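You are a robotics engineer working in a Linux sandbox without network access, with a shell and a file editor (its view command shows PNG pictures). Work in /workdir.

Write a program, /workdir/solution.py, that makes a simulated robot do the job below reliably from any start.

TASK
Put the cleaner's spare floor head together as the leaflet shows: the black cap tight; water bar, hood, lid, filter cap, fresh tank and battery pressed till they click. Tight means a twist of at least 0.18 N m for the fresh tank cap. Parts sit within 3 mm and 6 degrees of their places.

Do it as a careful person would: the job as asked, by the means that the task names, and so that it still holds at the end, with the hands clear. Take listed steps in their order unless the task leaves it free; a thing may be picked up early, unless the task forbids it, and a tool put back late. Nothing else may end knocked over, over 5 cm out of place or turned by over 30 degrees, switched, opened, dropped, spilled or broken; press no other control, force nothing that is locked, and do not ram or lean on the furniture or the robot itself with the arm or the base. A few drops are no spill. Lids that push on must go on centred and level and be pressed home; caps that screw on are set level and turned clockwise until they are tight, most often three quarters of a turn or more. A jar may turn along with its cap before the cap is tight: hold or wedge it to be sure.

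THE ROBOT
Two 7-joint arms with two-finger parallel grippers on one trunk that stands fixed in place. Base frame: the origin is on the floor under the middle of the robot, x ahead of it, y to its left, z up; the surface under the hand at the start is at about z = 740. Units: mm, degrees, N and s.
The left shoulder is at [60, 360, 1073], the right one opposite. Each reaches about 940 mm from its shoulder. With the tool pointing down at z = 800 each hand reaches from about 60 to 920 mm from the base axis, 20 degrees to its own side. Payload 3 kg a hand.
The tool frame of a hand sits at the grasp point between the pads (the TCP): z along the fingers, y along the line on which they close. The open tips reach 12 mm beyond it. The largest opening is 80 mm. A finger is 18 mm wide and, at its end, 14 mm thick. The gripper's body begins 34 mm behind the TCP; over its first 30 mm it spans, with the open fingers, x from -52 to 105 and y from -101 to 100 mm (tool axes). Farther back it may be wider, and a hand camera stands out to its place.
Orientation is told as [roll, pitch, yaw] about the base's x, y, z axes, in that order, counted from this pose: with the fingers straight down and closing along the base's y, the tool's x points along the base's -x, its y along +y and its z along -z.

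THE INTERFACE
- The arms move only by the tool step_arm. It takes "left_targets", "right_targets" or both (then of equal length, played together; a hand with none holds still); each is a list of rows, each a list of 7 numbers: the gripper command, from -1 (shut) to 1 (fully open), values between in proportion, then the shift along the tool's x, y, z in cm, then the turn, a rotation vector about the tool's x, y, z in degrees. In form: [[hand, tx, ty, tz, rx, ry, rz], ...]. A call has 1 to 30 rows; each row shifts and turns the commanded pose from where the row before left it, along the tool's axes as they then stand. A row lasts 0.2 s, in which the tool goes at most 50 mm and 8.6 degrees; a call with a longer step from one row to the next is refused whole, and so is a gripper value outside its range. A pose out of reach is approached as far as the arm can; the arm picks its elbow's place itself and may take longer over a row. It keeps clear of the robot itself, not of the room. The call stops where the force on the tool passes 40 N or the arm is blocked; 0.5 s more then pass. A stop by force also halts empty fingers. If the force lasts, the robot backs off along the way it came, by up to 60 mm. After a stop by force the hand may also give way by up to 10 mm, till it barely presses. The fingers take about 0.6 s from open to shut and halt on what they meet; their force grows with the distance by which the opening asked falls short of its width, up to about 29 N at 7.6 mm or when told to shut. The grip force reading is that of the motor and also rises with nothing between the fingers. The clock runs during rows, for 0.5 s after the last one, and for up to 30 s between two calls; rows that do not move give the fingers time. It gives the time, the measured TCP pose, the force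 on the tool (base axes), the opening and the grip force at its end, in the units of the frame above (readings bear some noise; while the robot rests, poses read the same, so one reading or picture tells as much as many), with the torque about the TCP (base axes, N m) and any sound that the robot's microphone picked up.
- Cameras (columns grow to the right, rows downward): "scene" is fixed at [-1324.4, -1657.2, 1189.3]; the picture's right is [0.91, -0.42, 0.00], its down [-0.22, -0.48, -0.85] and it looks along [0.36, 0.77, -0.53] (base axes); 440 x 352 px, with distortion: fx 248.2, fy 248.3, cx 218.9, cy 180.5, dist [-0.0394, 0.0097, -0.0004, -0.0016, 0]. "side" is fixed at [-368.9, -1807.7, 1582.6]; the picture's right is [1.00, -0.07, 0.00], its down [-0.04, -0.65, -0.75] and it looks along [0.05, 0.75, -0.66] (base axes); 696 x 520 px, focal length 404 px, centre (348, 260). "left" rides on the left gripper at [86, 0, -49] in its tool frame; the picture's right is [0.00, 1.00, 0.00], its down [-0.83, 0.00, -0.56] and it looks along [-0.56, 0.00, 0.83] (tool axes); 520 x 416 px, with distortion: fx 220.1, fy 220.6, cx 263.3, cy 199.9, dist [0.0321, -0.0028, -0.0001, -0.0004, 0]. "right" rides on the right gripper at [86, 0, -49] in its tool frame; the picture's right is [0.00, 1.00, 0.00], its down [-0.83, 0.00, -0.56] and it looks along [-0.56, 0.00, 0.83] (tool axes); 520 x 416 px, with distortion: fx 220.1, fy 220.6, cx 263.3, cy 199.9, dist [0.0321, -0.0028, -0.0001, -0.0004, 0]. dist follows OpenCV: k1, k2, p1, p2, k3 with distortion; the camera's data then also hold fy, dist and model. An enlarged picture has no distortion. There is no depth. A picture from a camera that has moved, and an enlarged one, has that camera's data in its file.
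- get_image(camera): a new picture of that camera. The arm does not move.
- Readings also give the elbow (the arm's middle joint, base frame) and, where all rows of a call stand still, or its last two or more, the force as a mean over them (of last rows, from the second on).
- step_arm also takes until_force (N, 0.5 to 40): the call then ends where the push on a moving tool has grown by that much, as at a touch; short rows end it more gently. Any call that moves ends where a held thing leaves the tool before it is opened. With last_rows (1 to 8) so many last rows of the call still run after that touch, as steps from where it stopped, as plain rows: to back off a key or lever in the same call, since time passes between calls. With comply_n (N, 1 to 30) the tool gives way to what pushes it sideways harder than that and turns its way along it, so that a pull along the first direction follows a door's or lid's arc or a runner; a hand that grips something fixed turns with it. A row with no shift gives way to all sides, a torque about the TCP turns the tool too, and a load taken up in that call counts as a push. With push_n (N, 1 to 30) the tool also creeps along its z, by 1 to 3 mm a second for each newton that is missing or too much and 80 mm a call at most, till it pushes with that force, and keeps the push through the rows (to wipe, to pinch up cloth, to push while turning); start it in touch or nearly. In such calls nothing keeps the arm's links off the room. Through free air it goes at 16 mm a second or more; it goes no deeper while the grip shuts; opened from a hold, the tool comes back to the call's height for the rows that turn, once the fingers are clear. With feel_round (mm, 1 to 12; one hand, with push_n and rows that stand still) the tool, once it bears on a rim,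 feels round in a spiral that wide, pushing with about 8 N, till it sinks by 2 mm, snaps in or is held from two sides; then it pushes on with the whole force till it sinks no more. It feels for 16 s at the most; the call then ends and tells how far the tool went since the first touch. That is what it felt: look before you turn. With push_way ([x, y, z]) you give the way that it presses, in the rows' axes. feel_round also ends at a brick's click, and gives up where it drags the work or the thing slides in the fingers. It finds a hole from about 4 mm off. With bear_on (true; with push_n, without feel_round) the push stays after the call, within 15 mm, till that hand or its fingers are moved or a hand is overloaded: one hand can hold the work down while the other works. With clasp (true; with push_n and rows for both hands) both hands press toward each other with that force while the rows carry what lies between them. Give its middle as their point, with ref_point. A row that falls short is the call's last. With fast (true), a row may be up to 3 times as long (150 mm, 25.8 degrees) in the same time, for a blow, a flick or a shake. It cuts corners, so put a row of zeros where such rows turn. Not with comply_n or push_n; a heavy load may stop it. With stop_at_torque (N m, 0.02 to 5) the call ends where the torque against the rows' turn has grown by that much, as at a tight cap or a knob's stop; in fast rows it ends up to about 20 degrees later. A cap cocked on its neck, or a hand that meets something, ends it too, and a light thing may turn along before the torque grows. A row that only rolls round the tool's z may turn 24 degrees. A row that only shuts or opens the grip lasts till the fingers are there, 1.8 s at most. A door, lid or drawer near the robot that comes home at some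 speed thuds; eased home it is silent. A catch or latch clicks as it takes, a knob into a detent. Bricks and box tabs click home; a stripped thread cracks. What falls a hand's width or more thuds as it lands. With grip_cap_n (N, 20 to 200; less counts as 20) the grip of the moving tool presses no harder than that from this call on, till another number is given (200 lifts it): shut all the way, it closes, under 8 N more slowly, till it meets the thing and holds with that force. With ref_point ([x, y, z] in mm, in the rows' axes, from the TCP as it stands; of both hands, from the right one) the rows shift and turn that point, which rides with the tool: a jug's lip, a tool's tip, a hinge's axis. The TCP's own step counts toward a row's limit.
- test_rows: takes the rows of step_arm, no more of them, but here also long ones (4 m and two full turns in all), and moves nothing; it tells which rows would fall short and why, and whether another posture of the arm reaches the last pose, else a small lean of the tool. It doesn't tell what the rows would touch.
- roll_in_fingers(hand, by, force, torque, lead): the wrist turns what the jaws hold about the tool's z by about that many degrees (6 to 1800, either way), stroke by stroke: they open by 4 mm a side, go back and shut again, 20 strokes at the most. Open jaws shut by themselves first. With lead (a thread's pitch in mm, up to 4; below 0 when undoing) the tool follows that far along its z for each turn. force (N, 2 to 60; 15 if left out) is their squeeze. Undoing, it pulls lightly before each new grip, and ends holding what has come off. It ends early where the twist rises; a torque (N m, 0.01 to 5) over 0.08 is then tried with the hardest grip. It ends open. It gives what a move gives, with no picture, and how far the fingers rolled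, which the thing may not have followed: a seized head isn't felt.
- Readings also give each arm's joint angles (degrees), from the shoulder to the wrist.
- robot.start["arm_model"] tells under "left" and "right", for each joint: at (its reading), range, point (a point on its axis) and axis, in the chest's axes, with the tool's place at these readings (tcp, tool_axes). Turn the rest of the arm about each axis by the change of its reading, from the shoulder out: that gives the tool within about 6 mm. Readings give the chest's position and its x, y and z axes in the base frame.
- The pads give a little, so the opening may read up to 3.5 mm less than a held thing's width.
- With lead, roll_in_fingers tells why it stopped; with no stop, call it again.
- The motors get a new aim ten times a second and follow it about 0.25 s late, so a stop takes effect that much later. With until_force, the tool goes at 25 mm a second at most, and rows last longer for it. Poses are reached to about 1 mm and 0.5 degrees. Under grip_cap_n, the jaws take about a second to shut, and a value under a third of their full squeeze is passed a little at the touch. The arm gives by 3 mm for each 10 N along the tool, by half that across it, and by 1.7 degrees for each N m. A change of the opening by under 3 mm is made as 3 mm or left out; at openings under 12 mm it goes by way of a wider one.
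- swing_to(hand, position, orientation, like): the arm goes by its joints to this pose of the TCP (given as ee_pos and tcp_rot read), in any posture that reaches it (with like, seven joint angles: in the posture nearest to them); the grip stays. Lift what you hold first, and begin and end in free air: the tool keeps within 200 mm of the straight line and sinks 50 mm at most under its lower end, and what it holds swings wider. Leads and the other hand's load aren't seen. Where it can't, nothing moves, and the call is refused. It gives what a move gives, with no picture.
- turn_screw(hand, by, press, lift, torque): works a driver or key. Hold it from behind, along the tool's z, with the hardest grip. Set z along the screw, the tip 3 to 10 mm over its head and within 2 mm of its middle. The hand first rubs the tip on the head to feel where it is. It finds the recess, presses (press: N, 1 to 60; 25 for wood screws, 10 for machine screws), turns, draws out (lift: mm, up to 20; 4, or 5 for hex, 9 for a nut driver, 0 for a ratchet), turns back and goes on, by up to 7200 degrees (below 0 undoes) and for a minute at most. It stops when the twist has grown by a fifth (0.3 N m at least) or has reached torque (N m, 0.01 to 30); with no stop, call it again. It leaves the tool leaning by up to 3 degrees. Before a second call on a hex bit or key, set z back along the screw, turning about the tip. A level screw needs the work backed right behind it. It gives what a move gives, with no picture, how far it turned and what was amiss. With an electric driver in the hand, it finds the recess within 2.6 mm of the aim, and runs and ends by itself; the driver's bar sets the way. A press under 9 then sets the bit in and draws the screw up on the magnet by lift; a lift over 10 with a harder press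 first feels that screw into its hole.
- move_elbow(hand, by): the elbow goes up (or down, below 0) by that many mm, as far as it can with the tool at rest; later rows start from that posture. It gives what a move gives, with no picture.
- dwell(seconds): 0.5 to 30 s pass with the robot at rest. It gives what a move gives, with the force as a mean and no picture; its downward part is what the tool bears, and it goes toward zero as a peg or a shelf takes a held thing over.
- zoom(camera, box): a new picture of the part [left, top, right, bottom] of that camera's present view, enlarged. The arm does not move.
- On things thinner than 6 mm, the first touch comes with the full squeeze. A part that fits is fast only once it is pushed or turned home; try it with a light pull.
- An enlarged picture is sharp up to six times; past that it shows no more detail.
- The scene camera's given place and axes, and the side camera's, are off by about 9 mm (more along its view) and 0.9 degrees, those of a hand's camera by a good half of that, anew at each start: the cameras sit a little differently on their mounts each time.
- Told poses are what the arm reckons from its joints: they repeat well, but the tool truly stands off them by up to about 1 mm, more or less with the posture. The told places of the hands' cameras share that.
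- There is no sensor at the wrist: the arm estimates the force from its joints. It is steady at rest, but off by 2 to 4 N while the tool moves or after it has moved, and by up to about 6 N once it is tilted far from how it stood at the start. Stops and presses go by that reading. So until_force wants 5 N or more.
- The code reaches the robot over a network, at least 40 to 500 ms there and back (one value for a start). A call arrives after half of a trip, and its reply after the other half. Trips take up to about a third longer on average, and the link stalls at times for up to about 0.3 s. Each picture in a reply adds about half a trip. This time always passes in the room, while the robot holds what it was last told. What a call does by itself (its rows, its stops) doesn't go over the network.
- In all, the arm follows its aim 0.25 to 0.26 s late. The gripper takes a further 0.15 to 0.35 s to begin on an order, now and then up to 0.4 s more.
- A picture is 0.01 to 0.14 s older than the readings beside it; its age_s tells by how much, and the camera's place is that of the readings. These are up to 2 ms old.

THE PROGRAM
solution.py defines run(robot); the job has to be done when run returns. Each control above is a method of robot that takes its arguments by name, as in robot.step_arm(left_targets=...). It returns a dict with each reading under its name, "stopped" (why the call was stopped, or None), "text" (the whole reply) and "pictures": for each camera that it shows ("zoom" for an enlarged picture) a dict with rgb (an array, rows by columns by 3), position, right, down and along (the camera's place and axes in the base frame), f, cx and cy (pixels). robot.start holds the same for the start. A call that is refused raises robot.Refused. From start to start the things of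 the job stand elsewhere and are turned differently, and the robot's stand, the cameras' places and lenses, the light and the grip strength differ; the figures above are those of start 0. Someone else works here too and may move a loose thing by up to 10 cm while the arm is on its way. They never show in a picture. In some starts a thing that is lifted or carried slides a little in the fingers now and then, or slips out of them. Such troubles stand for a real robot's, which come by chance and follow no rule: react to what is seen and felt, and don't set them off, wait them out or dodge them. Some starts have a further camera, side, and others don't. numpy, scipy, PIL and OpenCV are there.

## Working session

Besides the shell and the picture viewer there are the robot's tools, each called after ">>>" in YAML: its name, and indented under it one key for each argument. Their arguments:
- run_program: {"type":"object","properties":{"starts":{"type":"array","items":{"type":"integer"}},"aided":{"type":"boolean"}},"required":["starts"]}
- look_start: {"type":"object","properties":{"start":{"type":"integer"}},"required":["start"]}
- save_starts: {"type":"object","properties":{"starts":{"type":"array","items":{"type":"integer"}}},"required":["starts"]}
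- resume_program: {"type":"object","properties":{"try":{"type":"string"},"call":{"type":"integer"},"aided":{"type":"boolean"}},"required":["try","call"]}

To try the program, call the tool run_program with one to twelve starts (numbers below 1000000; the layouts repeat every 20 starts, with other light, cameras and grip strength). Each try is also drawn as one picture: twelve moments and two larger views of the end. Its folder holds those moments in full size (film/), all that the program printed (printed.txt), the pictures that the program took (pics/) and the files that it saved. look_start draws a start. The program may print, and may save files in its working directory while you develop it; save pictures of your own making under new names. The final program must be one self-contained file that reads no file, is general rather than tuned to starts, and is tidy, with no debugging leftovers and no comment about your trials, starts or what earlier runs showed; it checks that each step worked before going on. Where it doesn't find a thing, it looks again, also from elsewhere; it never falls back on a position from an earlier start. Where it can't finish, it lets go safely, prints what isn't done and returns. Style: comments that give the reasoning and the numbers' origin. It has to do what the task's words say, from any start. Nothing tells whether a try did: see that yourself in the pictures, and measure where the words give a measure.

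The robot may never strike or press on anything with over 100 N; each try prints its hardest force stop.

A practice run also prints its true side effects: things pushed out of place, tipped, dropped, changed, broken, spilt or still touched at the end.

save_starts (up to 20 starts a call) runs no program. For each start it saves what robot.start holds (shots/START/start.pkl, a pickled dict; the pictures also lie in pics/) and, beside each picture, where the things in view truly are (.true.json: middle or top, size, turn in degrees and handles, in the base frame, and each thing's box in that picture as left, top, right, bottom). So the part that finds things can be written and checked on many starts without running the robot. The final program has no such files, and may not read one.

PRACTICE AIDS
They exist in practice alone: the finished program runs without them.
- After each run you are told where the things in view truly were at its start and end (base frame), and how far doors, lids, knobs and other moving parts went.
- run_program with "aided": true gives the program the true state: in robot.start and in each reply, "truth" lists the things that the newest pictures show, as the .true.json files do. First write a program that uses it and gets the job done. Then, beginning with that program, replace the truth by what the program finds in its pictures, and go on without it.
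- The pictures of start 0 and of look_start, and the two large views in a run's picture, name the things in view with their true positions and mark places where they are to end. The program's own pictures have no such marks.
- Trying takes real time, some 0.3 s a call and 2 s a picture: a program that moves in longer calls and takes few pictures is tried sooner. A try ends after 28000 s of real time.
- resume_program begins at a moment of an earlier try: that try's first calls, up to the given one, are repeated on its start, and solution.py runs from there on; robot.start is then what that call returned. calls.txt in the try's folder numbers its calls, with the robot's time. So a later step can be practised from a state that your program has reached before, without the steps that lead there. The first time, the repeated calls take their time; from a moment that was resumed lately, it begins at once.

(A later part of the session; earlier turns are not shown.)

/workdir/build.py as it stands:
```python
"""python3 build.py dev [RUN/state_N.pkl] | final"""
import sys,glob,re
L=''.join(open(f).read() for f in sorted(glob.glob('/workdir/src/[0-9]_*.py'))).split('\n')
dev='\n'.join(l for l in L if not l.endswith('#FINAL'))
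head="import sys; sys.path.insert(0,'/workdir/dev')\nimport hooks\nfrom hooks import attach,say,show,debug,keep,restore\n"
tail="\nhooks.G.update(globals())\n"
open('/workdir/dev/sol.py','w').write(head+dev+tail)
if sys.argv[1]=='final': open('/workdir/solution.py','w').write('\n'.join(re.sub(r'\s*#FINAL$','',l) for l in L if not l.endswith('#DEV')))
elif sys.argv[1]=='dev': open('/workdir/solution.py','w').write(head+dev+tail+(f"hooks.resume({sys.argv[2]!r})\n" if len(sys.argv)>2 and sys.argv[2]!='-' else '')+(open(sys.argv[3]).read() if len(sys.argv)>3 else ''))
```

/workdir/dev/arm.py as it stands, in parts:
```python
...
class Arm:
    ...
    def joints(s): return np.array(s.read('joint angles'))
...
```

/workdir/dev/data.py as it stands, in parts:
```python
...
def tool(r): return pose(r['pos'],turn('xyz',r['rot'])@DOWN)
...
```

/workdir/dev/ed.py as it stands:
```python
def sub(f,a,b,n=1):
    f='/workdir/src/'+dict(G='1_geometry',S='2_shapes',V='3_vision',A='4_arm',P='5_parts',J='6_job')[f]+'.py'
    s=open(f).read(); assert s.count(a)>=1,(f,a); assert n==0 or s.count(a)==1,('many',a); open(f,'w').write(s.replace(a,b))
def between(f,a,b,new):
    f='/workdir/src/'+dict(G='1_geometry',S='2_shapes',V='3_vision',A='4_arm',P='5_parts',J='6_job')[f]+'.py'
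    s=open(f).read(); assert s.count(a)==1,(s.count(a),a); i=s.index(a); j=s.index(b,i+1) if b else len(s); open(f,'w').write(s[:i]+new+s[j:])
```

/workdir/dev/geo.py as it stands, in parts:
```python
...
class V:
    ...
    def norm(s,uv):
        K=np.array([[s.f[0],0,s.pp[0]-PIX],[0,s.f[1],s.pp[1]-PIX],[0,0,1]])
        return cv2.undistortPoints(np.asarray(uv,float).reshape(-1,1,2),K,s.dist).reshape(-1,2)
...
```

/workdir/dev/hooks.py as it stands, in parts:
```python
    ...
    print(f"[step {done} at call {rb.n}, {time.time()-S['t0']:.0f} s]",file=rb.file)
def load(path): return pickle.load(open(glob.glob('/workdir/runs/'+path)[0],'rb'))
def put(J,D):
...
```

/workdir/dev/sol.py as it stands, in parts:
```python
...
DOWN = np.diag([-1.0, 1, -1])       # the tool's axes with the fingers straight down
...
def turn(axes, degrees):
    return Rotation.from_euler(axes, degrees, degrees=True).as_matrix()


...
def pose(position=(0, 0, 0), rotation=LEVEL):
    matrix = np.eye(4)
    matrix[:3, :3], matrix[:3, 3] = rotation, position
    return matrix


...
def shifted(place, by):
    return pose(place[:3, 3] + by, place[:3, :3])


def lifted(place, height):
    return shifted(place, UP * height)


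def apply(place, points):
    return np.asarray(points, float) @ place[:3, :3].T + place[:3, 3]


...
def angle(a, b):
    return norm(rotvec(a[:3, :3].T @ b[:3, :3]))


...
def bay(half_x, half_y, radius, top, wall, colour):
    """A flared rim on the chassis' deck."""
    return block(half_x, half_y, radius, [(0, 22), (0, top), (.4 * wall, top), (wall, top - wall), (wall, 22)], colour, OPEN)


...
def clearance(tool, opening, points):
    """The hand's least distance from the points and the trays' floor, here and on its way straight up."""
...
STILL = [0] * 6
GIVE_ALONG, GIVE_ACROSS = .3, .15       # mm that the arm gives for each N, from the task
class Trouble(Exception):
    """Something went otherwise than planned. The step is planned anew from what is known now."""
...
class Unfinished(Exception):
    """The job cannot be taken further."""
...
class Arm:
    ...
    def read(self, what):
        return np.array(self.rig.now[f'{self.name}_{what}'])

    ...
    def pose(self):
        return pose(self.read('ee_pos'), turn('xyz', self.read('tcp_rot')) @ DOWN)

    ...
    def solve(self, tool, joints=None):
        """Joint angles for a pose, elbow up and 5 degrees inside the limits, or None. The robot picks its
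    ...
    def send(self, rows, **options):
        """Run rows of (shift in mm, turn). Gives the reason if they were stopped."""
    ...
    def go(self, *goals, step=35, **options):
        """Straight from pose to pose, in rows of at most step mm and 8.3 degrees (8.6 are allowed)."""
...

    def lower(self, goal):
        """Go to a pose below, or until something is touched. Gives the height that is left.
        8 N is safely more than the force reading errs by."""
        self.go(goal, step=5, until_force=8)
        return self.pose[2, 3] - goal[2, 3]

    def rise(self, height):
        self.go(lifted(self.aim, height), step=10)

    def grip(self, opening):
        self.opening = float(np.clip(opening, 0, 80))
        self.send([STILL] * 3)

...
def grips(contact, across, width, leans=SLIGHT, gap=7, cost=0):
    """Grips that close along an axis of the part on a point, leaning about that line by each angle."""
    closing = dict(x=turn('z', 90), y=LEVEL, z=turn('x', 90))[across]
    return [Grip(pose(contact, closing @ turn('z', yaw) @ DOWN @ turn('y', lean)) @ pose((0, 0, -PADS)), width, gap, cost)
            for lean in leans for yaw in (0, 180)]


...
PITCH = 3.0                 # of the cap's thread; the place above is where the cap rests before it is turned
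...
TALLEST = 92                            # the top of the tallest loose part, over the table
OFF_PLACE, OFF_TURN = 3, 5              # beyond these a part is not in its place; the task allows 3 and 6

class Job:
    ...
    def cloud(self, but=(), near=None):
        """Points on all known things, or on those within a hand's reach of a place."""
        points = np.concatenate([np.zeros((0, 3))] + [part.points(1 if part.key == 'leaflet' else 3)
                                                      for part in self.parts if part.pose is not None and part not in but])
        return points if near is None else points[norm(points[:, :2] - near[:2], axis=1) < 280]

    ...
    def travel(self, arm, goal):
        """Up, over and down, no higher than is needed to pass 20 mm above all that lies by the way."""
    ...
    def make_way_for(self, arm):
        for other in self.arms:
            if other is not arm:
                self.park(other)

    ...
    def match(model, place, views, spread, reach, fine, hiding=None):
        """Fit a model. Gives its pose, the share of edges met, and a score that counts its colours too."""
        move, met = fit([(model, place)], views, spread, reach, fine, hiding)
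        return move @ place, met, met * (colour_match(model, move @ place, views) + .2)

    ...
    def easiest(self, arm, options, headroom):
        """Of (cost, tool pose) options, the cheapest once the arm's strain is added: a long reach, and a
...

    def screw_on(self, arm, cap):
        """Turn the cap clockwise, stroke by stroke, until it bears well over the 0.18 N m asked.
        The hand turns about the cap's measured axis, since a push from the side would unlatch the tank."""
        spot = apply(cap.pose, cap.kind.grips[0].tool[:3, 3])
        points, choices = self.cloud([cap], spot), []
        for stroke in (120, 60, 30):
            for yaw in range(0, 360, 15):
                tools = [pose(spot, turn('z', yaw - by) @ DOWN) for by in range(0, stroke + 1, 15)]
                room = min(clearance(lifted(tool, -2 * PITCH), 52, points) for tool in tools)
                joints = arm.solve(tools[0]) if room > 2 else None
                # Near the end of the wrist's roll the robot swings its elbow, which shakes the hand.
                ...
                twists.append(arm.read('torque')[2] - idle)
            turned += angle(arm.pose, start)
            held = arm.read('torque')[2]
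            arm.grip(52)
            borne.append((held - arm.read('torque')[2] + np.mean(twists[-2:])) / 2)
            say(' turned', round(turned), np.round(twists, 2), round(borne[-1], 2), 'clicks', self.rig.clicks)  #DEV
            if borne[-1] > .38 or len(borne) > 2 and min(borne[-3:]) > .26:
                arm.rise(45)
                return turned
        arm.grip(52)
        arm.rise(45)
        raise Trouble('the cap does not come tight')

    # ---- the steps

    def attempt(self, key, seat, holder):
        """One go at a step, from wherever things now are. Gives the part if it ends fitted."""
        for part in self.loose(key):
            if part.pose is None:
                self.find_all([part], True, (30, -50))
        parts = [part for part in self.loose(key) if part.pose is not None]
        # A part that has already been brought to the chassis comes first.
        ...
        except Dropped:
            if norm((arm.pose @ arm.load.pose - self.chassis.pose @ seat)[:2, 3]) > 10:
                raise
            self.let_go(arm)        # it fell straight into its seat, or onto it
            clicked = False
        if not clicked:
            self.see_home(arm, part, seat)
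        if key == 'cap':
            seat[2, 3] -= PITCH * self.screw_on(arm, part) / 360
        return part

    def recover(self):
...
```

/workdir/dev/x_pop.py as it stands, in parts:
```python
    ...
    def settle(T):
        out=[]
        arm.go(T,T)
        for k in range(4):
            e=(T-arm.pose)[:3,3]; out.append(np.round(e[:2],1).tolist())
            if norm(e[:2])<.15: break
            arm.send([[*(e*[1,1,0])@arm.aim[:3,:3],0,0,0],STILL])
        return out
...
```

>>> resume_program:
  try: "021_start20"
  call: 360

```text
start 20: the program ran to its end; ended at 976 s after 177 calls; force stops 0; side effects: none; picture: runs/022_start20/film.png
truly, at the start (base frame, mm): floor head chassis middle [528.0, 106.0, 778.0], turned -97.0 degrees; rear wheel middle [673.0, 427.0, 766.0], turned -90.0 degrees; short roller middle [431.0, 359.0, 767.0], turned -90.0 degrees; lint comb middle [569.0, 359.0, 758.0], turned -90.0 degrees; rear wheel middle [750.0, 373.0, 762.0], turned 140.0 degrees; short roller middle [508.0, 359.0, 767.0], turned -90.0 degrees; lint comb middle [611.0, 359.0, 758.0], turned -90.0 degrees; small dirty-water tank middle [782.0, -180.0, 779.0], turned -5.0 degrees; dirt basket middle [652.0, -303.0, 777.0], turned -90.0 degrees; red float middle [470.0, -183.0, 756.0], turned -90.0 degrees; foam filter middle [470.0, -117.0, 755.0], turned -90.0 degrees; inlet sieve middle [460.0, -247.0, 755.0], turned -90.0 degrees; water bar middle [414.0, -215.0, 757.0], turned -90.0 degrees; roller hood middle [552.0, 500.0, 763.0], turned 0.0 degrees; dirty tank lid middle [524.0, -303.0, 757.0], turned -90.0 degrees; filter cap middle [542.0, -119.0, 757.0], turned -90.0 degrees
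truly, at the end (base frame, mm): floor head chassis middle [528.0, 107.0, 778.0], turned -97.0 degrees; rear wheel middle [631.0, 1.0, 763.0], turned -97.0 degrees; rear wheel middle [654.0, 184.0, 763.0], turned 83.0 degrees; small dirty-water tank middle [549.0, 12.0, 801.0], turned -97.0 degrees; water bar middle [490.0, 111.0, 776.0], turned -97.0 degrees; roller hood middle [434.0, 118.0, 799.0], turned -97.0 degrees; dirty tank lid middle [549.0, 12.0, 848.0], turned -97.0 degrees; filter cap middle [549.0, 12.0, 863.0], turned -157.0 degrees; small fresh-water tank middle [571.0, 194.0, 806.0], turned -97.0 degrees; fresh tank cap middle [548.0, 197.0, 852.0], turned 5.0 degrees; battery pack middle [544.0, -207.0, 768.0], turned -90.0 degrees; parts tray middle [552.0, 415.0, 746.0], turned -90.0 degrees; leaflet middle [862.0, 106.0, 873.0], turned -87.0 degrees; parts tray middle [552.0, -215.0, 747.0], turned -90.0 degrees
-97 0 real -0.69 dF 0.2 0.2 dz 0.1 shift 0.4 dT [ 0.07 -0.08 -0.01] 0 0 [[0.2, 0.8], [-0.0, -0.2], [-0.0, -0.2], [-0.0, -0.2]]
-97 0.4 real 0.44 dF -2.5 -3.0 dz -0.5 shift -0.52 dT [ 0.01 -0.19 -0.07] 0 0 [[-0.1, -0.2], [-0.1, -0.1]]
-97 -0.4 real -0.44 dF 0.0 0.2 dz 0.1 shift 0.2 dT [ 0.03 -0.03 -0.01] 0 0 [[-1.1, 0.2], [0.5, 0.1], [0.4, 0.1], [0.4, 0.1]]
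-97 0.8 real 1.48 dF -3.9 -4.5 dz 0.8 shift -1.14 dT [0.04 0.03 0.04] 0 0 [[0.4, 0.1], [0.4, 0.1], [0.0, -0.1], [-0.4, -0.6]]
-97 -0.8 real -0.76 dF 0.2 -0.1 dz 1.1 shift 0.45 dT [-0.36  0.08 -0.08] 0 0 [[-0.0, -0.1]]
-97 1.2 real 1.26 dF -4.2 -4.7 dz 0.8 shift -1.34 dT [ 0.06 -0.05 -0.01] 0 0 [[-0.1, 0.0]]
-97 -1.2 real -1.03 dF -0.6 0.1 dz 3.7 shift -0.0 dT [-0.12  0.04  0.06] 0 0 [[-0.9, -0.0], [0.5, 0.1], [0.6, -0.0], [-0.9, 0.2]]
-97 1.8 real 1.59 dF -2.2 -3.3 dz 2.6 shift -0.49 dT [-0.08  0.2   0.09] -1 0 [[0.5, 0.5], [-0.4, -0.5], [-0.4, -0.5], [0.3, 0.2]]
-97 -1.8 real -2.04 dF -0.4 -0.1 dz 2.2 shift 0.3 dT [ 0.1  -0.09 -0.04] -1 0 [[0.2, 0.3], [0.2, 0.3], [-0.6, -0.5], [0.3, 0.3]]
-7 0 real 0.36 dF -0.3 1.3 dz 3.4 shift 0.06 dT [ 0.04  0.03 -0.15] -1 0 [[0.7, -0.2], [-0.2, 0.4], [-0.2, 0.3], [0.6, -0.2]]
-7 0.4 real 0.3 dF 0.4 0.2 dz 0.4 shift 0.11 dT [-0.07 -0.26  0.01] -1 1 [[0.2, 0.0], [0.3, 0.1], [-0.5, -0.5], [0.4, 0.1]]
-7 -0.4 real -0.07 dF 1.5 1.2 dz 1.5 shift -0.4 dT [0.06 0.02 0.1 ] -1 0 [[0.1, -0.1], [0.1, -0.2], [-0.7, 0.5], [0.1, -0.4]]
-7 0.8 real 0.91 dF -0.1 0.3 dz -0.4 shift -0.11 dT [ 0.05  0.   -0.02] -1 0 [[-0.5, -0.2], [0.1, 0.3], [0.1, 0.3], [-0.5, -0.1]]
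-7 -0.8 real -0.67 dF 0.8 2.2 dz 0.0 shift 0.35 dT [ 0.37  0.05 -0.04] -1 0 [[0.5, -0.0], [-0.6, 0.3], [0.6, 0.1], [-0.0, -0.6]]
-7 1.2 real 1.15 dF -2.0 -1.8 dz 0.3 shift -0.2 dT [0.06 0.06 0.01] 0 0 [[-0.0, -0.4], [-0.7, 0.4], [0.1, -0.3], [0.9, 0.5]]
-7 -1.2 real -1.16 dF 1.5 2.7 dz 4.3 shift 0.89 dT [ 0.15 -0.21 -0.06] -1 0 [[0.0, -0.0]]
-7 1.8 real 1.2 dF 0.3 0.1 dz -1.2 shift -0.25 dT [-0.02 -0.23 -0.13] 0 0 [[-0.1, -0.5], [0.6, 0.4], [-0.2, -0.5], [-0.2, -0.5]]
-7 -1.8 real -1.84 dF 2.7 2.2 dz 3.6 shift 0.78 dT [-0.08  0.11 -0.03] -1 0 [[-0.2, 0.2], [-0.2, 0.1], [-0.2, 0.1], [-0.2, 0.1]]
```

```bash
cd /workdir; cat > dev/e.py <<'E'
from ed import *
between('J',"    def screw_on(self, arm, cap):","    # ---- the steps",'''    def first_stroke(self, arm, cap):
        """The tool's pose at the start of a stroke, about the cap's measured axis. Half a mm sideways tips
        the tank out of its catch, but only across its width: so the jaws close along its length, and a
        stroke ends before they come to lie across it."""
        spot = apply(cap.pose, cap.kind.grips[0].tool[:3, 3])
        points, options = self.cloud([cap], spot), []
        for yaw in range(0, 360, 15):
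            tools = [pose(spot, self.chassis.pose[:3, :3] @ turn('z', yaw - by) @ DOWN) for by in range(0, STROKE + 1, 15)]
            room = min(clearance(lifted(tool, -3 * PITCH), 52, points) for tool in tools)
            if room > 2 and arm.solve(tools[-1]) is not None:
                options.append((12 / room + 10 * abs(np.sin(np.radians(yaw))), tools[0]))
        return self.easiest(arm, options, 45)[1]

    def screw_on(self, arm, cap):
        """Turn the cap clockwise, stroke by stroke, until it bears well over the 0.18 N m asked.
        Gives the angle turned."""
        for arm in sorted(self.arms, key=lambda other: other is not arm):
            start = self.first_stroke(arm, cap)
            if start is not None:
                break
        else:
            raise Unfinished('there is no room to turn the black cap')
        self.make_way_for(arm)
        arm.opening, turned, borne, rows = 52, 0, [], round(STROKE / 7.5)
        self.travel(arm, lifted(start, 30))
        arm.lower(start)
        while turned < 1500 and len(borne) < 40:        # up to a turn to find the thread, and two in it
            arm.go(*[lifted(start, -PITCH * max(turned - 180, 0) / 360)] * 2)
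            idle = arm.read('torque')[2]
            arm.grip(0)
            if abs(arm.read('grip_width') - 41) > 4:
                break
            # The hand bears down with 8 N, which keeps the cap in the thread and the tank in its bay.
            stopped = arm.send([[0, 0, 8 * GIVE_ALONG, 0, 0, 0]] + [[0, 0, PITCH / 48, 0, 0, 7.5]] * rows, stop_at_torque=.3)
            # The reading errs by up to 0.15 N m after a move, so 0.45 is aimed at, in two readings running.
            twists = [arm.read('torque')[2] - idle]
            while (stopped or twists[0] > .25) and len(twists) < 9 and np.mean(twists[-2:]) < .45:
                arm.send([[0, 0, 0, 0, 0, 3.5], STILL, STILL])
                twists.append(arm.read('torque')[2] - idle)
            turned += angle(arm.pose, start)
            held = arm.read('torque')[2]
            arm.grip(52)
            borne.append((held - arm.read('torque')[2] + np.mean(twists[-2:])) / 2)
            say(' turned', round(turned), np.round(twists, 2), round(borne[-1], 2), 'clicks', self.rig.clicks)  #DEV
            if borne[-1] > .38 or len(borne) > 2 and min(borne[-3:]) > .26:
                arm.rise(45)
                return turned
        arm.grip(52)
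        arm.rise(45)
        raise Trouble('the cap does not come tight')

''')
sub('J',"OFF_PLACE, OFF_TURN = 3, 5 ","STROKE = 60                             # degrees that the cap is turned in one grip\nOFF_PLACE, OFF_TURN = 3, 5 ")
sub('J',"            seat[2, 3] -= PITCH * self.screw_on(arm, part) / 360\n","            self.screw_on(arm, part)\n            seat[2, 3] -= 2 * PITCH\n")
sub('J',"""until it bears well over the 0.18 N m asked.
        Gives the angle turned.\"\"\"""","""until it bears well over the 0.18 N m asked.\"\"\"""")
sub('J',"                return turned\n","                return\n")
E
python3 dev/e.py; python3 build.py dev '021_start20/state_16.pkl'
```

```text
(no output)
```

>>> resume_program:
  try: "021_start20"
  call: 322
  aided: true

```text
start 20: the program ran to its end; ended at 891 s after 123 calls; force stops 0; side effects: none; picture: runs/023_start20/film.png
truly, at the start (base frame, mm): floor head chassis middle [528.0, 106.0, 778.0], turned -97.0 degrees; rear wheel middle [673.0, 427.0, 766.0], turned -90.0 degrees; short roller middle [431.0, 359.0, 767.0], turned -90.0 degrees; lint comb middle [569.0, 359.0, 758.0], turned -90.0 degrees; rear wheel middle [750.0, 373.0, 762.0], turned 140.0 degrees; short roller middle [508.0, 359.0, 767.0], turned -90.0 degrees; lint comb middle [611.0, 359.0, 758.0], turned -90.0 degrees; small dirty-water tank middle [782.0, -180.0, 779.0], turned -5.0 degrees; dirt basket middle [652.0, -303.0, 777.0], turned -90.0 degrees; red float middle [470.0, -183.0, 756.0], turned -90.0 degrees; foam filter middle [470.0, -117.0, 755.0], turned -90.0 degrees; inlet sieve middle [460.0, -247.0, 755.0], turned -90.0 degrees; water bar middle [414.0, -215.0, 757.0], turned -90.0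 degrees; roller hood middle [552.0, 500.0, 763.0], turned 0.0 degrees; dirty tank lid middle [524.0, -303.0, 757.0], turned -90.0 degrees; filter cap middle [542.0, -119.0, 757.0], turned -90.0 degrees
truly, at the end (base frame, mm): floor head chassis middle [528.0, 107.0, 778.0], turned -97.0 degrees; rear wheel middle [631.0, 1.0, 763.0], turned -97.0 degrees; rear wheel middle [655.0, 184.0, 763.0], turned 83.0 degrees; small dirty-water tank middle [549.0, 12.0, 801.0], turned -97.0 degrees; water bar middle [491.0, 112.0, 776.0], turned -97.0 degrees; roller hood middle [434.0, 119.0, 799.0], turned -97.0 degrees; dirty tank lid middle [549.0, 12.0, 848.0], turned -97.0 degrees; filter cap middle [549.0, 12.0, 863.0], turned -157.0 degrees; small fresh-water tank middle [572.0, 194.0, 806.0], turned -98.0 degrees; fresh tank cap middle [549.0, 197.0, 848.0], turned -122.0 degrees; battery pack middle [542.0, 105.0, 786.0], turned -97.0 degrees; parts tray middle [552.0, 415.0, 746.0], turned -90.0 degrees
ALL DONE 886.6 clicks 6
```

```bash
cd /workdir; grep -v '^   #' runs/023_start20/moves.txt | cut -c1-190; grep -E "heard|stop_at" runs/023_start20/moves.txt | cut -c1-170
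```

```text
[step 16 at call 322, 263 s]
cap left cost 3.1 pick [673.6 314.3 764.7  -0.   -0.1 -45.4] place [547.7 196.2 864.4   0.1   0.1 -67. ] room 8.7 7.7
 seen [ 0.1  0.8  0.9 -0.7 -0.3 -0.8] 0.72 0.64 [0.43 0.72]
 held [ 1.  -0.1 -1.1  0.2  2.1 -0. ] 0.68 wide [ 1.1 -1.2  2.1] 0.67
 seat [-0.2 -0.2  0.3] 0.47
 holder [-0.  -0.   0.1] 0.71
 short 0.4 off [0.  0.9] drop 0.0
 check [-0.2 -0.3  0.9  0.9 -0.9  0.1] 0.73 0.68 free [-0.4 -0.3  1.2  1.2 -1.3  0.2] 0.75
 check [ 0.3 -0.1  0.   0.8 -0.6  0.6] 0.62 0.59 free [ 0.5  0.   0.   1.1 -1.3 -0.6] 0.63
 turned 60 [0.06] 0.04 clicks 5
 turned 120 [-0.05] -0.01 clicks 5
 turned 180 [-0.06] -0.02 clicks 5
 turned 240 [-0.05] -0.02 clicks 5
 turned 300 [0.08] 0.06 clicks 5
 turned 360 [0.06] 0.05 clicks 5
 turned 420 [-0.01] -0.01 clicks 5
 turned 480 [-0.03] -0.01 clicks 5
 turned 539 [0.01] -0.02 clicks 4
 turned 599 [0.04] 0.04 clicks 4
 turned 660 [0.21] 0.18 clicks 4
 turned 720 [0.01] 0.02 clicks 4
 turned 780 [-0.07] 0.03 clicks 4
 turned 840 [-0.03] -0.01 clicks 4
 turned 900 [-0.01] -0.02 clicks 4
 turned 959 [0.06] 0.06 clicks 4
 turned 1020 [0.04] 0.04 clicks 4
 turned 1079 [0.08] 0.05 clicks 4
 turned 1095 [-0.3   0.77  0.72] 0.64 clicks 4
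 pressed 0.7 True
[step 17 at call 426, 754 s]
battery left cost 6.0 pick [ 543.7 -208.   795.1   -0.5   -0.5  -89.9] place [541.6 103.9 833.4   0.1   0.  -97.1] room 10 6.0
 seen [ 1.   0.1 -0.2  0.3 -0.  -0.2] 0.83 0.65 [0.54 0.55]
 held [-0.4  0.1 -0.3  0.1  0.2 -0.1] 0.68 wide [-0.4 -0.3  0.2] 0.68
 seat [0.4 1.2 0.4] 0.6
 short 0.9 off [ 0.3 -0.6] drop 21.0
 pressed 0.7 True
ALL DONE 886.6 clicks 6
   #343 674s step l [547.6, 196.0, 864.4] [-0.1, 0.3, -156.8] F[-3.3, 0.3, 3.5] T[0.1, -0.09, -0.04] w40.9 g30.0 {'stop_at_torque': 0.3}  
   #347 684s step l [547.9, 195.8, 861.4] [-0.3, -0.1, -157.4] F[-3.4, 2.2, 5.4] T[-0.08, -0.19, -0.15] w41.6 g30.4 {'stop_at_torque': 0.3}  
   #351 692s step l [547.4, 195.9, 860.6] [0.2, -0.2, -157.0] F[-3.2, 1.1, 3.7] T[0.09, -0.06, -0.17] w42.0 g29.6 {'stop_at_torque': 0.3}  
   #355 702s step l [547.7, 196.0, 860.9] [0.2, 0.1, -157.1] F[-5.5, 1.4, 5.3] T[0.09, -0.35, -0.15] w41.3 g29.5 {'stop_at_torque': 0.3}  
   #359 711s step l [548.3, 196.0, 859.8] [0.0, 0.0, -156.9] F[-3.7, 0.4, 4.0] T[0.08, -0.03, -0.06] w41.6 g30.2 {'stop_at_torque': 0.3}  
   #363 720s step l [546.7, 195.9, 860.2] [0.0, 0.3, -157.2] F[-5.4, -0.8, 4.4] T[-0.06, -0.3, -0.11] w42.0 g29.6 {'stop_at_torque': 0.3}  
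   #367 729s step l [546.8, 195.7, 858.9] [-0.4, 0.1, -157.0] F[-7.6, 3.2, 3.6] T[-0.17, -0.11, -0.14] w41.3 g29.5 {'stop_at_torque': 0.3}  
   #371 738s step l [546.5, 196.0, 859.8] [-0.4, -0.3, -157.4] F[-9.8, 4.0, 8.0] T[0.11, -0.1, -0.13] w41.3 g30.0 {'stop_at_torque': 0.3}  
   #374 744s step l [549.3, 195.5, 858.9] [-0.2, -0.4, -96.7] F[-4.9, 1.4, -1.3] T[0.01, 0.05, -0.02] w42.0 g29.8   heard: pop 
   #375 747s step l [549.0, 195.8, 858.4] [-0.3, -0.1, -156.7] F[-7.1, 1.7, 6.2] T[0.37, 0.2, -0.12] w42.0 g29.8 {'stop_at_torque': 0.3}  
   #379 756s step l [547.8, 195.4, 856.7] [0.5, -0.2, -157.1] F[-5.3, 1.4, 4.7] T[0.08, 0.13, -0.04] w41.3 g29.6 {'stop_at_torque': 0.3}  
   #383 765s step l [548.3, 194.8, 857.7] [0.0, 0.3, -157.3] F[-7.1, 1.9, 3.9] T[-0.09, 0.05, 0.04] w42.0 g30.1 {'stop_at_torque': 0.3}  
   #387 774s step l [548.5, 195.5, 857.5] [-0.2, 0.4, -157.1] F[-4.9, 1.6, 6.0] T[-0.01, -0.16, -0.09] w41.6 g30.0 {'stop_at_torque': 0.3}  
   #391 782s step l [548.7, 196.4, 855.6] [-0.2, -0.2, -157.1] F[-4.0, 1.7, 4.1] T[0.12, -0.15, -0.09] w41.3 g30.2 {'stop_at_torque': 0.3}  
   #395 791s step l [546.2, 196.4, 855.7] [-0.1, 0.4, -157.2] F[-2.6, 2.8, 3.2] T[0.3, 0.04, -0.03] w42.0 g30.4 {'stop_at_torque': 0.3}  
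   #399 800s step l [547.3, 195.8, 855.5] [0.1, -0.5, -157.1] F[-6.1, 4.7, 5.4] T[0.07, 0.34, -0.13] w41.6 g29.8 {'stop_at_torque': 0.3}  
   #403 809s step l [547.3, 195.4, 854.9] [0.2, 0.2, -156.8] F[-5.0, 2.6, 6.6] T[0.19, 0.23, -0.02] w41.3 g30.3 {'stop_at_torque': 0.3}  
   #407 818s step l [548.0, 195.7, 853.5] [0.1, 0.0, -157.4] F[-5.4, 1.4, 2.8] T[0.21, -0.11, -0.14] w42.0 g30.1 {'stop_at_torque': 0.3}  
   #411 827s step l [548.1, 195.7, 854.6] [0.0, 0.1, -156.9] F[-4.5, 3.6, 5.5] T[-0.09, 0.32, -0.07] w41.6 g30.1 {'stop_at_torque': 0.3}  
   #415 835s step l [548.4, 195.6, 853.2] [0.1, -0.1, -107.7] F[-1.8, -1.3, -1.6] T[0.06, -0.17, -0.47] w41.3 g29.2 {'stop_at_torque': 0.3} STOP stopped in row 4 (left ha
   #424 852s step l [581.4, 191.3, 844.2] [0.0, -0.2, -9.9] F[-6.7, 0.8, 20.0] T[0.05, 0.1, -0.05] w0.0 g23.4 {'push_n': 20, 'push_way': [0.001745328365898309, 2.71050543
   #442 884s step l [542.4, 105.6, 822.5] [-0.2, 0.2, -60.0] F[-6.2, 3.4, 12.1] T[0.04, 0.0, -0.11] w0.0 g23.4 {'push_n': 13, 'push_way': [-0.0017453283658983088, 0.00174
```

```bash
cd /workdir; cat > dev/e.py <<'E'
from ed import *
between('J',"        arm.opening, turned, borne, rows = 52","            # The reading errs by up to 0.15",'''        arm.opening, turned, borne, rows = 52, 0, [], round(STROKE / 7.5)
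        self.travel(arm, lifted(start, 30))
        arm.lower(start)

        def centred():
            """The shut jaws draw the hand onto the cap's axis, and so tell where that is along their line."""
            closing = arm.pose[:3, 1] * [1, 1, 0]
            return shifted(start, .5 * closing * (closing @ (arm.pose - start)[:3, 3]))
        while turned < 1500 and len(borne) < 40:        # up to a turn to find the thread, and two in it
            arm.settle(lifted(start, -PITCH * max(turned - 180, 0) / 360))
            idle = arm.read('torque')[2]
            arm.grip(0)
            if abs(arm.read('grip_width') - 41) > 4:
                break
            start = centred()
            # The hand follows the thread, and a mm more (3 N) to keep the cap in it.
            stopped = arm.send([[0, 0, (PITCH * STROKE / 360 + 1) / rows, 0, 0, 7.5]] * rows, stop_at_torque=.3)
            start = centred()
''')
sub('A',"    def lower(self, goal):",'''    def settle(self, goal):
        """Go to a pose and make good what is missed sideways. Steps under half a mm are lost in the joints."""
        self.go(goal, goal)
        for _ in range(3):
            if norm((goal - self.pose)[:2, 3]) > .6:
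                self.aim[:2, 3] = self.pose[:2, 3]
                self.go(goal, goal)

    def lower(self, goal):''')
E
python3 dev/e.py; python3 build.py dev '021_start20/state_16.pkl'; sed -n '/def screw_on/,/the steps/p' src/6_job.py
```

```text
    def screw_on(self, arm, cap):
        """Turn the cap clockwise, stroke by stroke, until it bears well over the 0.18 N m asked."""
        for arm in sorted(self.arms, key=lambda other: other is not arm):
            start = self.first_stroke(arm, cap)
            if start is not None:
                break
        else:
            raise Unfinished('there is no room to turn the black cap')
        self.make_way_for(arm)
        arm.opening, turned, borne, rows = 52, 0, [], round(STROKE / 7.5)
        self.travel(arm, lifted(start, 30))
        arm.lower(start)

        def centred():
            """The shut jaws draw the hand onto the cap's axis, and so tell where that is along their line."""
            closing = arm.pose[:3, 1] * [1, 1, 0]
            return shifted(start, .5 * closing * (closing @ (arm.pose - start)[:3, 3]))
        while turned < 1500 and len(borne) < 40:        # up to a turn to find the thread, and two in it
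            arm.settle(lifted(start, -PITCH * max(turned - 180, 0) / 360))
            idle = arm.read('torque')[2]
            arm.grip(0)
            if abs(arm.read('grip_width') - 41) > 4:
                break
            start = centred()
            # The hand follows the thread, and a mm more (3 N) to keep the cap in it.
            stopped = arm.send([[0, 0, (PITCH * STROKE / 360 + 1) / rows, 0, 0, 7.5]] * rows, stop_at_torque=.3)
            start = centred()
            # The reading errs by up to 0.15 N m after a move, so 0.45 is aimed at, in two readings running.
            twists = [arm.read('torque')[2] - idle]
            while (stopped or twists[0] > .25) and len(twists) < 9 and np.mean(twists[-2:]) < .45:
                arm.send([[0, 0, 0, 0, 0, 3.5], STILL, STILL])
                twists.append(arm.read('torque')[2] - idle)
            turned += angle(arm.pose, start)
            held = arm.read('torque')[2]
            arm.grip(52)
            borne.append((held - arm.read('torque')[2] + np.mean(twists[-2:])) / 2)
            say(' turned', round(turned), np.round(twists, 2), round(borne[-1], 2), 'clicks', self.rig.clicks)  #DEV
            if borne[-1] > .38 or len(borne) > 2 and min(borne[-3:]) > .26:
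                arm.rise(45)
                return
        arm.grip(52)
        arm.rise(45)
        raise Trouble('the cap does not come tight')

    # ---- the steps
```

>>> resume_program:
  try: "021_start20"
  call: 322
  aided: true

```text
start 20: the program ran to its end; ended at 870 s after 123 calls; force stops 0; side effects: none; picture: runs/024_start20/film.png
truly, at the start (base frame, mm): floor head chassis middle [528.0, 106.0, 778.0], turned -97.0 degrees; rear wheel middle [673.0, 427.0, 766.0], turned -90.0 degrees; short roller middle [431.0, 359.0, 767.0], turned -90.0 degrees; lint comb middle [569.0, 359.0, 758.0], turned -90.0 degrees; rear wheel middle [750.0, 373.0, 762.0], turned 140.0 degrees; short roller middle [508.0, 359.0, 767.0], turned -90.0 degrees; lint comb middle [611.0, 359.0, 758.0], turned -90.0 degrees; small dirty-water tank middle [782.0, -180.0, 779.0], turned -5.0 degrees; dirt basket middle [652.0, -303.0, 777.0], turned -90.0 degrees; red float middle [470.0, -183.0, 756.0], turned -90.0 degrees; foam filter middle [470.0, -117.0, 755.0], turned -90.0 degrees; inlet sieve middle [460.0, -247.0, 755.0], turned -90.0 degrees; water bar middle [414.0, -215.0, 757.0], turned -90.0 degrees; roller hood middle [552.0, 500.0, 763.0], turned 0.0 degrees; dirty tank lid middle [524.0, -303.0, 757.0], turned -90.0 degrees; filter cap middle [542.0, -119.0, 757.0], turned -90.0 degrees
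truly, at the end (base frame, mm): floor head chassis middle [528.0, 107.0, 778.0], turned -97.0 degrees; rear wheel middle [631.0, 1.0, 763.0], turned -97.0 degrees; rear wheel middle [654.0, 185.0, 763.0], turned 83.0 degrees; small dirty-water tank middle [549.0, 12.0, 801.0], turned -97.0 degrees; inlet sieve middle [547.0, 196.0, 846.0], turned -68.0 degrees; water bar middle [490.0, 111.0, 776.0], turned -97.0 degrees; roller hood middle [433.0, 118.0, 799.0], turned -97.0 degrees; dirty tank lid middle [549.0, 12.0, 848.0], turned -97.0 degrees; filter cap middle [549.0, 12.0, 863.0], turned -157.0 degrees; small fresh-water tank middle [570.0, 194.0, 806.0], turned -97.0 degrees; fresh tank cap middle [547.0, 196.0, 847.0], turned -122.0 degrees; battery pack middle [542.0, 105.0, 786.0], turned -97.0 degrees; parts tray middle [552.0, 415.0, 746.0], turned -90.0 degrees
ALL DONE 866.1 clicks 6
```

```bash
cd /workdir; d=$(ls -d runs/*_start20 | tail -1); echo $d; grep -v '^   #' $d/moves.txt | cut -c1-190; grep -E "heard|stop_at" $d/moves.txt | cut -c1-150
```

```text
runs/024_start20
[step 16 at call 322, 1 s]
cap left cost 3.1 pick [673.6 314.3 764.7  -0.   -0.1 -45.4] place [547.7 196.2 864.4   0.1   0.1 -67. ] room 8.7 7.7
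 seen [-0.2  0.9  0.6 -0.7 -0.3 -0.6] 0.71 0.63 [0.42 0.72]
 held [ 0.4 -0.1 -1.2  0.1  1.9 -0. ] 0.68 wide [ 0.5 -1.2  2. ] 0.68
 seat [-0.3 -0.3  0.3] 0.47
 holder [-0.  -0.   0.1] 0.72
 short 5.3 off [0.7 0.1] drop 0.0
 held [ 0.1 -0.  -0.1  0.2  3.  -0. ] 0.68 wide [ 0.1 -0.1  3. ] 0.68
 seat [ 0.2  0.1 -0. ] 0.43
 holder [-0.2  0.   0. ] 0.69
 short 0.8 off [-0.1  1.1] drop 0.0
 check [-0.2 -0.3  0.8  0.9 -1.   0.3] 0.72 0.68 free [-0.3 -0.3  1.1  1.2 -1.4  0.4] 0.75
 check [ 0.3 -0.2  0.2  1.  -0.1  0.3] 0.64 0.62 free [ 0.3 -0.2  0.2  1.3  0.  -0.4] 0.65
 turned 60 [0.15] 0.09 clicks 5
 turned 121 [-0.04] -0.02 clicks 5
 turned 181 [0.06] 0.04 clicks 5
 turned 241 [-0.04] -0.06 clicks 5
 turned 301 [0.05] 0.01 clicks 5
 turned 361 [0.1] 0.04 clicks 5
 turned 421 [0.] -0.06 clicks 5
 turned 481 [0.05] 0.04 clicks 5
 turned 541 [-0.04] -0.03 clicks 5
 turned 601 [-0.03] -0.0 clicks 5
 turned 661 [0.07] 0.04 clicks 5
 turned 721 [-0.07] -0.05 clicks 5
 turned 781 [0.] -0.03 clicks 5
 turned 841 [0.18] 0.08 clicks 5
 turned 901 [0.12] 0.06 clicks 5
 turned 961 [0.03] 0.06 clicks 5
 turned 1022 [0.1] 0.12 clicks 5
 turned 1081 [0.25] 0.28 clicks 5
 turned 1097 [-0.65  0.57  0.63] 0.67 clicks 5
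[step 17 at call 426, 456 s]
battery left cost 6.0 pick [ 543.7 -208.   795.1   -0.5   -0.5  -89.9] place [541.7 104.1 833.3   0.   -0.1 -97. ] room 10 6.0
 seen [ 1.   0.2 -0.3  0.2 -0.1 -0.1] 0.83 0.66 [0.54 0.55]
 held [ 0.   0.1 -0.1  0.4 -0.2  0. ] 0.66 wide [ 0.  -0.1 -0.2] 0.67
 seat [-0.4  1.   0.8] 0.6
 short 0.5 off [-0.2 -0.6] drop 21.0
 pressed 0.4 True
ALL DONE 866.1 clicks 6
   #347 678s step l [547.6, 195.8, 864.1] [0.0, 0.0, -157.5] F[-2.5, 0.2, 0.1] T[0.04, -0.17, 0.05] w40.9 g29.9 {'stop_at_torque': 0.3}  
   #351 686s step l [547.9, 195.8, 863.0] [0.0, -0.1, -157.1] F[0.7, 1.2, -0.3] T[0.17, -0.2, -0.11] w40.9 g30.4 {'stop_at_torque': 0.3}  
   #355 695s step l [547.6, 195.7, 863.2] [-0.1, 0.1, -157.1] F[-1.5, 0.0, 2.2] T[0.18, -0.1, -0.07] w41.3 g30.0 {'stop_at_torque': 0.3}  
   #360 705s step l [547.7, 196.0, 863.4] [0.4, 0.1, -157.0] F[-2.6, 1.7, 2.1] T[-0.31, -0.32, -0.12] w40.9 g30.1 {'stop_at_torque': 0.3}  
   #364 713s step l [547.5, 195.9, 862.5] [-0.1, 0.0, -157.3] F[-1.7, -1.0, 1.5] T[0.02, -0.11, -0.07] w40.9 g30.7 {'stop_at_torque': 0.3}  
   #368 721s step l [547.7, 195.9, 861.5] [0.0, 0.1, -156.8] F[-1.3, -0.1, 0.3] T[-0.07, -0.07, -0.07] w41.3 g29.4 {'stop_at_torque': 0.3}  
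   #372 729s step l [547.3, 195.7, 861.2] [0.1, 0.0, -157.1] F[-1.6, 1.4, 1.1] T[-0.15, -0.06, -0.11] w40.9 g30.4 {'stop_at_torque': 0.3}  
   #376 737s step l [547.9, 196.1, 861.2] [-0.2, 0.0, -157.2] F[-3.0, 0.9, 1.4] T[-0.11, -0.27, -0.12] w40.9 g29.9 {'stop_at_torque': 0.3}  
   #380 745s step l [547.5, 195.7, 860.3] [0.2, -0.1, -156.9] F[-2.1, 0.4, 1.3] T[-0.16, -0.1, -0.13] w41.3 g29.8 {'stop_at_torque': 0.3}  
   #385 754s step l [547.3, 195.9, 860.6] [-0.1, 0.1, -157.4] F[-0.6, -0.3, 0.7] T[0.09, -0.07, -0.11] w40.9 g29.5 {'stop_at_torque': 0.3}  
   #389 763s step l [547.2, 195.9, 860.0] [0.0, 0.0, -157.1] F[-1.8, 0.3, 1.2] T[-0.09, -0.11, -0.08] w40.9 g29.7 {'stop_at_torque': 0.3}  
   #393 772s step l [547.6, 195.9, 859.3] [0.0, -0.1, -157.2] F[-2.1, -0.8, 0.3] T[0.09, -0.14, -0.13] w41.3 g30.3 {'stop_at_torque': 0.3}  
   #397 780s step l [547.2, 195.8, 858.0] [0.0, 0.1, -156.9] F[-1.9, 0.8, 1.0] T[-0.16, 0.03, -0.17] w41.3 g30.0 {'stop_at_torque': 0.3}  
   #401 788s step l [546.9, 195.8, 858.3] [0.1, -0.2, -157.1] F[-2.2, -0.2, 1.6] T[0.04, -0.19, -0.06] w40.9 g30.3 {'stop_at_torque': 0.3}  
   #405 797s step l [546.7, 195.9, 857.5] [0.0, 0.0, -157.0] F[-1.5, 0.6, 0.9] T[0.05, -0.1, -0.01] w41.3 g29.6 {'stop_at_torque': 0.3}  
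   #409 805s step l [547.5, 196.2, 856.8] [0.2, 0.1, -157.3] F[-2.8, -0.9, 1.1] T[0.05, -0.35, -0.11] w41.3 g29.2 {'stop_at_torque': 0.3}  
   #414 814s step l [547.0, 196.3, 856.9] [0.3, 0.1, -157.3] F[-2.3, -0.5, -0.1] T[0.1, -0.19, -0.05] w40.9 g30.2 {'stop_at_torque': 0.3}  
   #418 822s step l [547.1, 196.2, 856.2] [0.1, 0.1, -156.7] F[-1.5, -0.2, 0.8] T[0.03, -0.1, 0.19] w41.3 g29.7 {'stop_at_torque': 0.3}  
   #422 828s step l [547.6, 197.5, 856.2] [0.0, -0.1, -107.2] F[-1.3, 0.9, -2.0] T[-0.09, -0.27, -0.68] w40.9 g29.1 {'stop_at_torque': 0.3} STOP stopp
   #442 864s step l [541.6, 104.7, 822.5] [-0.2, 0.1, -60.0] F[-7.2, 1.7, 10.0] T[0.13, -0.03, -0.1] w0.0 g23.4 {'push_n': 13, 'push_way': [-0.0, 0.00
```

```bash
cd /workdir; python3 build.py dev; cat > dev/summ.py <<'E'
"""short summary of dev runs: python3 dev/summ.py 025"""
import sys,glob,re
for d in sorted(glob.glob('/workdir/runs/'+sys.argv[1]+'*')):
    try: L=open(d+'/moves.txt').read().split('\n')
    except OSError: print(d,'no log'); continue
    out=[]; key=''; low={}
    for l in L:
        w=l.split()
        if not w: continue
        if l.startswith('   #'):
            if 'pop' in l or 'thud' in l or 'crack' in l: out.append(f'{key}:{w[0]}'+l[l.index('heard'):][6:30].strip())
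            if 'left the tool' in l and key!='foam': out.append(f'{key}:{w[0]}LEFT')
            if 'move ' in l[:22]: out.append(f'{key}:elbow')
            continue
        if len(w)>2 and w[2]=='cost': key=w[0]
        if w[0] in('TROUBLE','GAVE','ALL'): out.append('<'+l[:70]+'>')
        elif w[0] in('felt','again','chassis'): out.append(f'{key}:{l.strip()[:28]}')
        elif w[0]=='short' and float(w[1])>2.5: out.append(f'{key}:short{w[1]}')
        elif w[0] in('pushed','pressed') and w[-1]=='False': out.append(f'{key}:{l.strip()}')
        elif w[0]=='gap' and float(w[1])<3.5: out.append(f'{key}:{l.strip()}')
        elif w[0]=='turned': tw=l
        elif w[0] in('seen','held','seat','check','holder'):
            m=re.match(r' \w+ \[([^\]]*)\] ([\d.]+)',l); v=[float(x) for x in m[1].split()]; met=float(m[2])
            if met<.42: out.append(f'{key}:{w[0]}{met}')
            n=sum(x*x for x in v[:3])**.5
            if w[0]=='check' and n>2.4 or w[0]=='held' and (n>2.5 or abs(v[4])>4): out.append(f'{key}:{w[0]}{v}')
    print(d.split('/')[-1],*out,[l for l in L if l.startswith(' turned')][-1:],sep=' | ')
E
```

```text
(no output)
```

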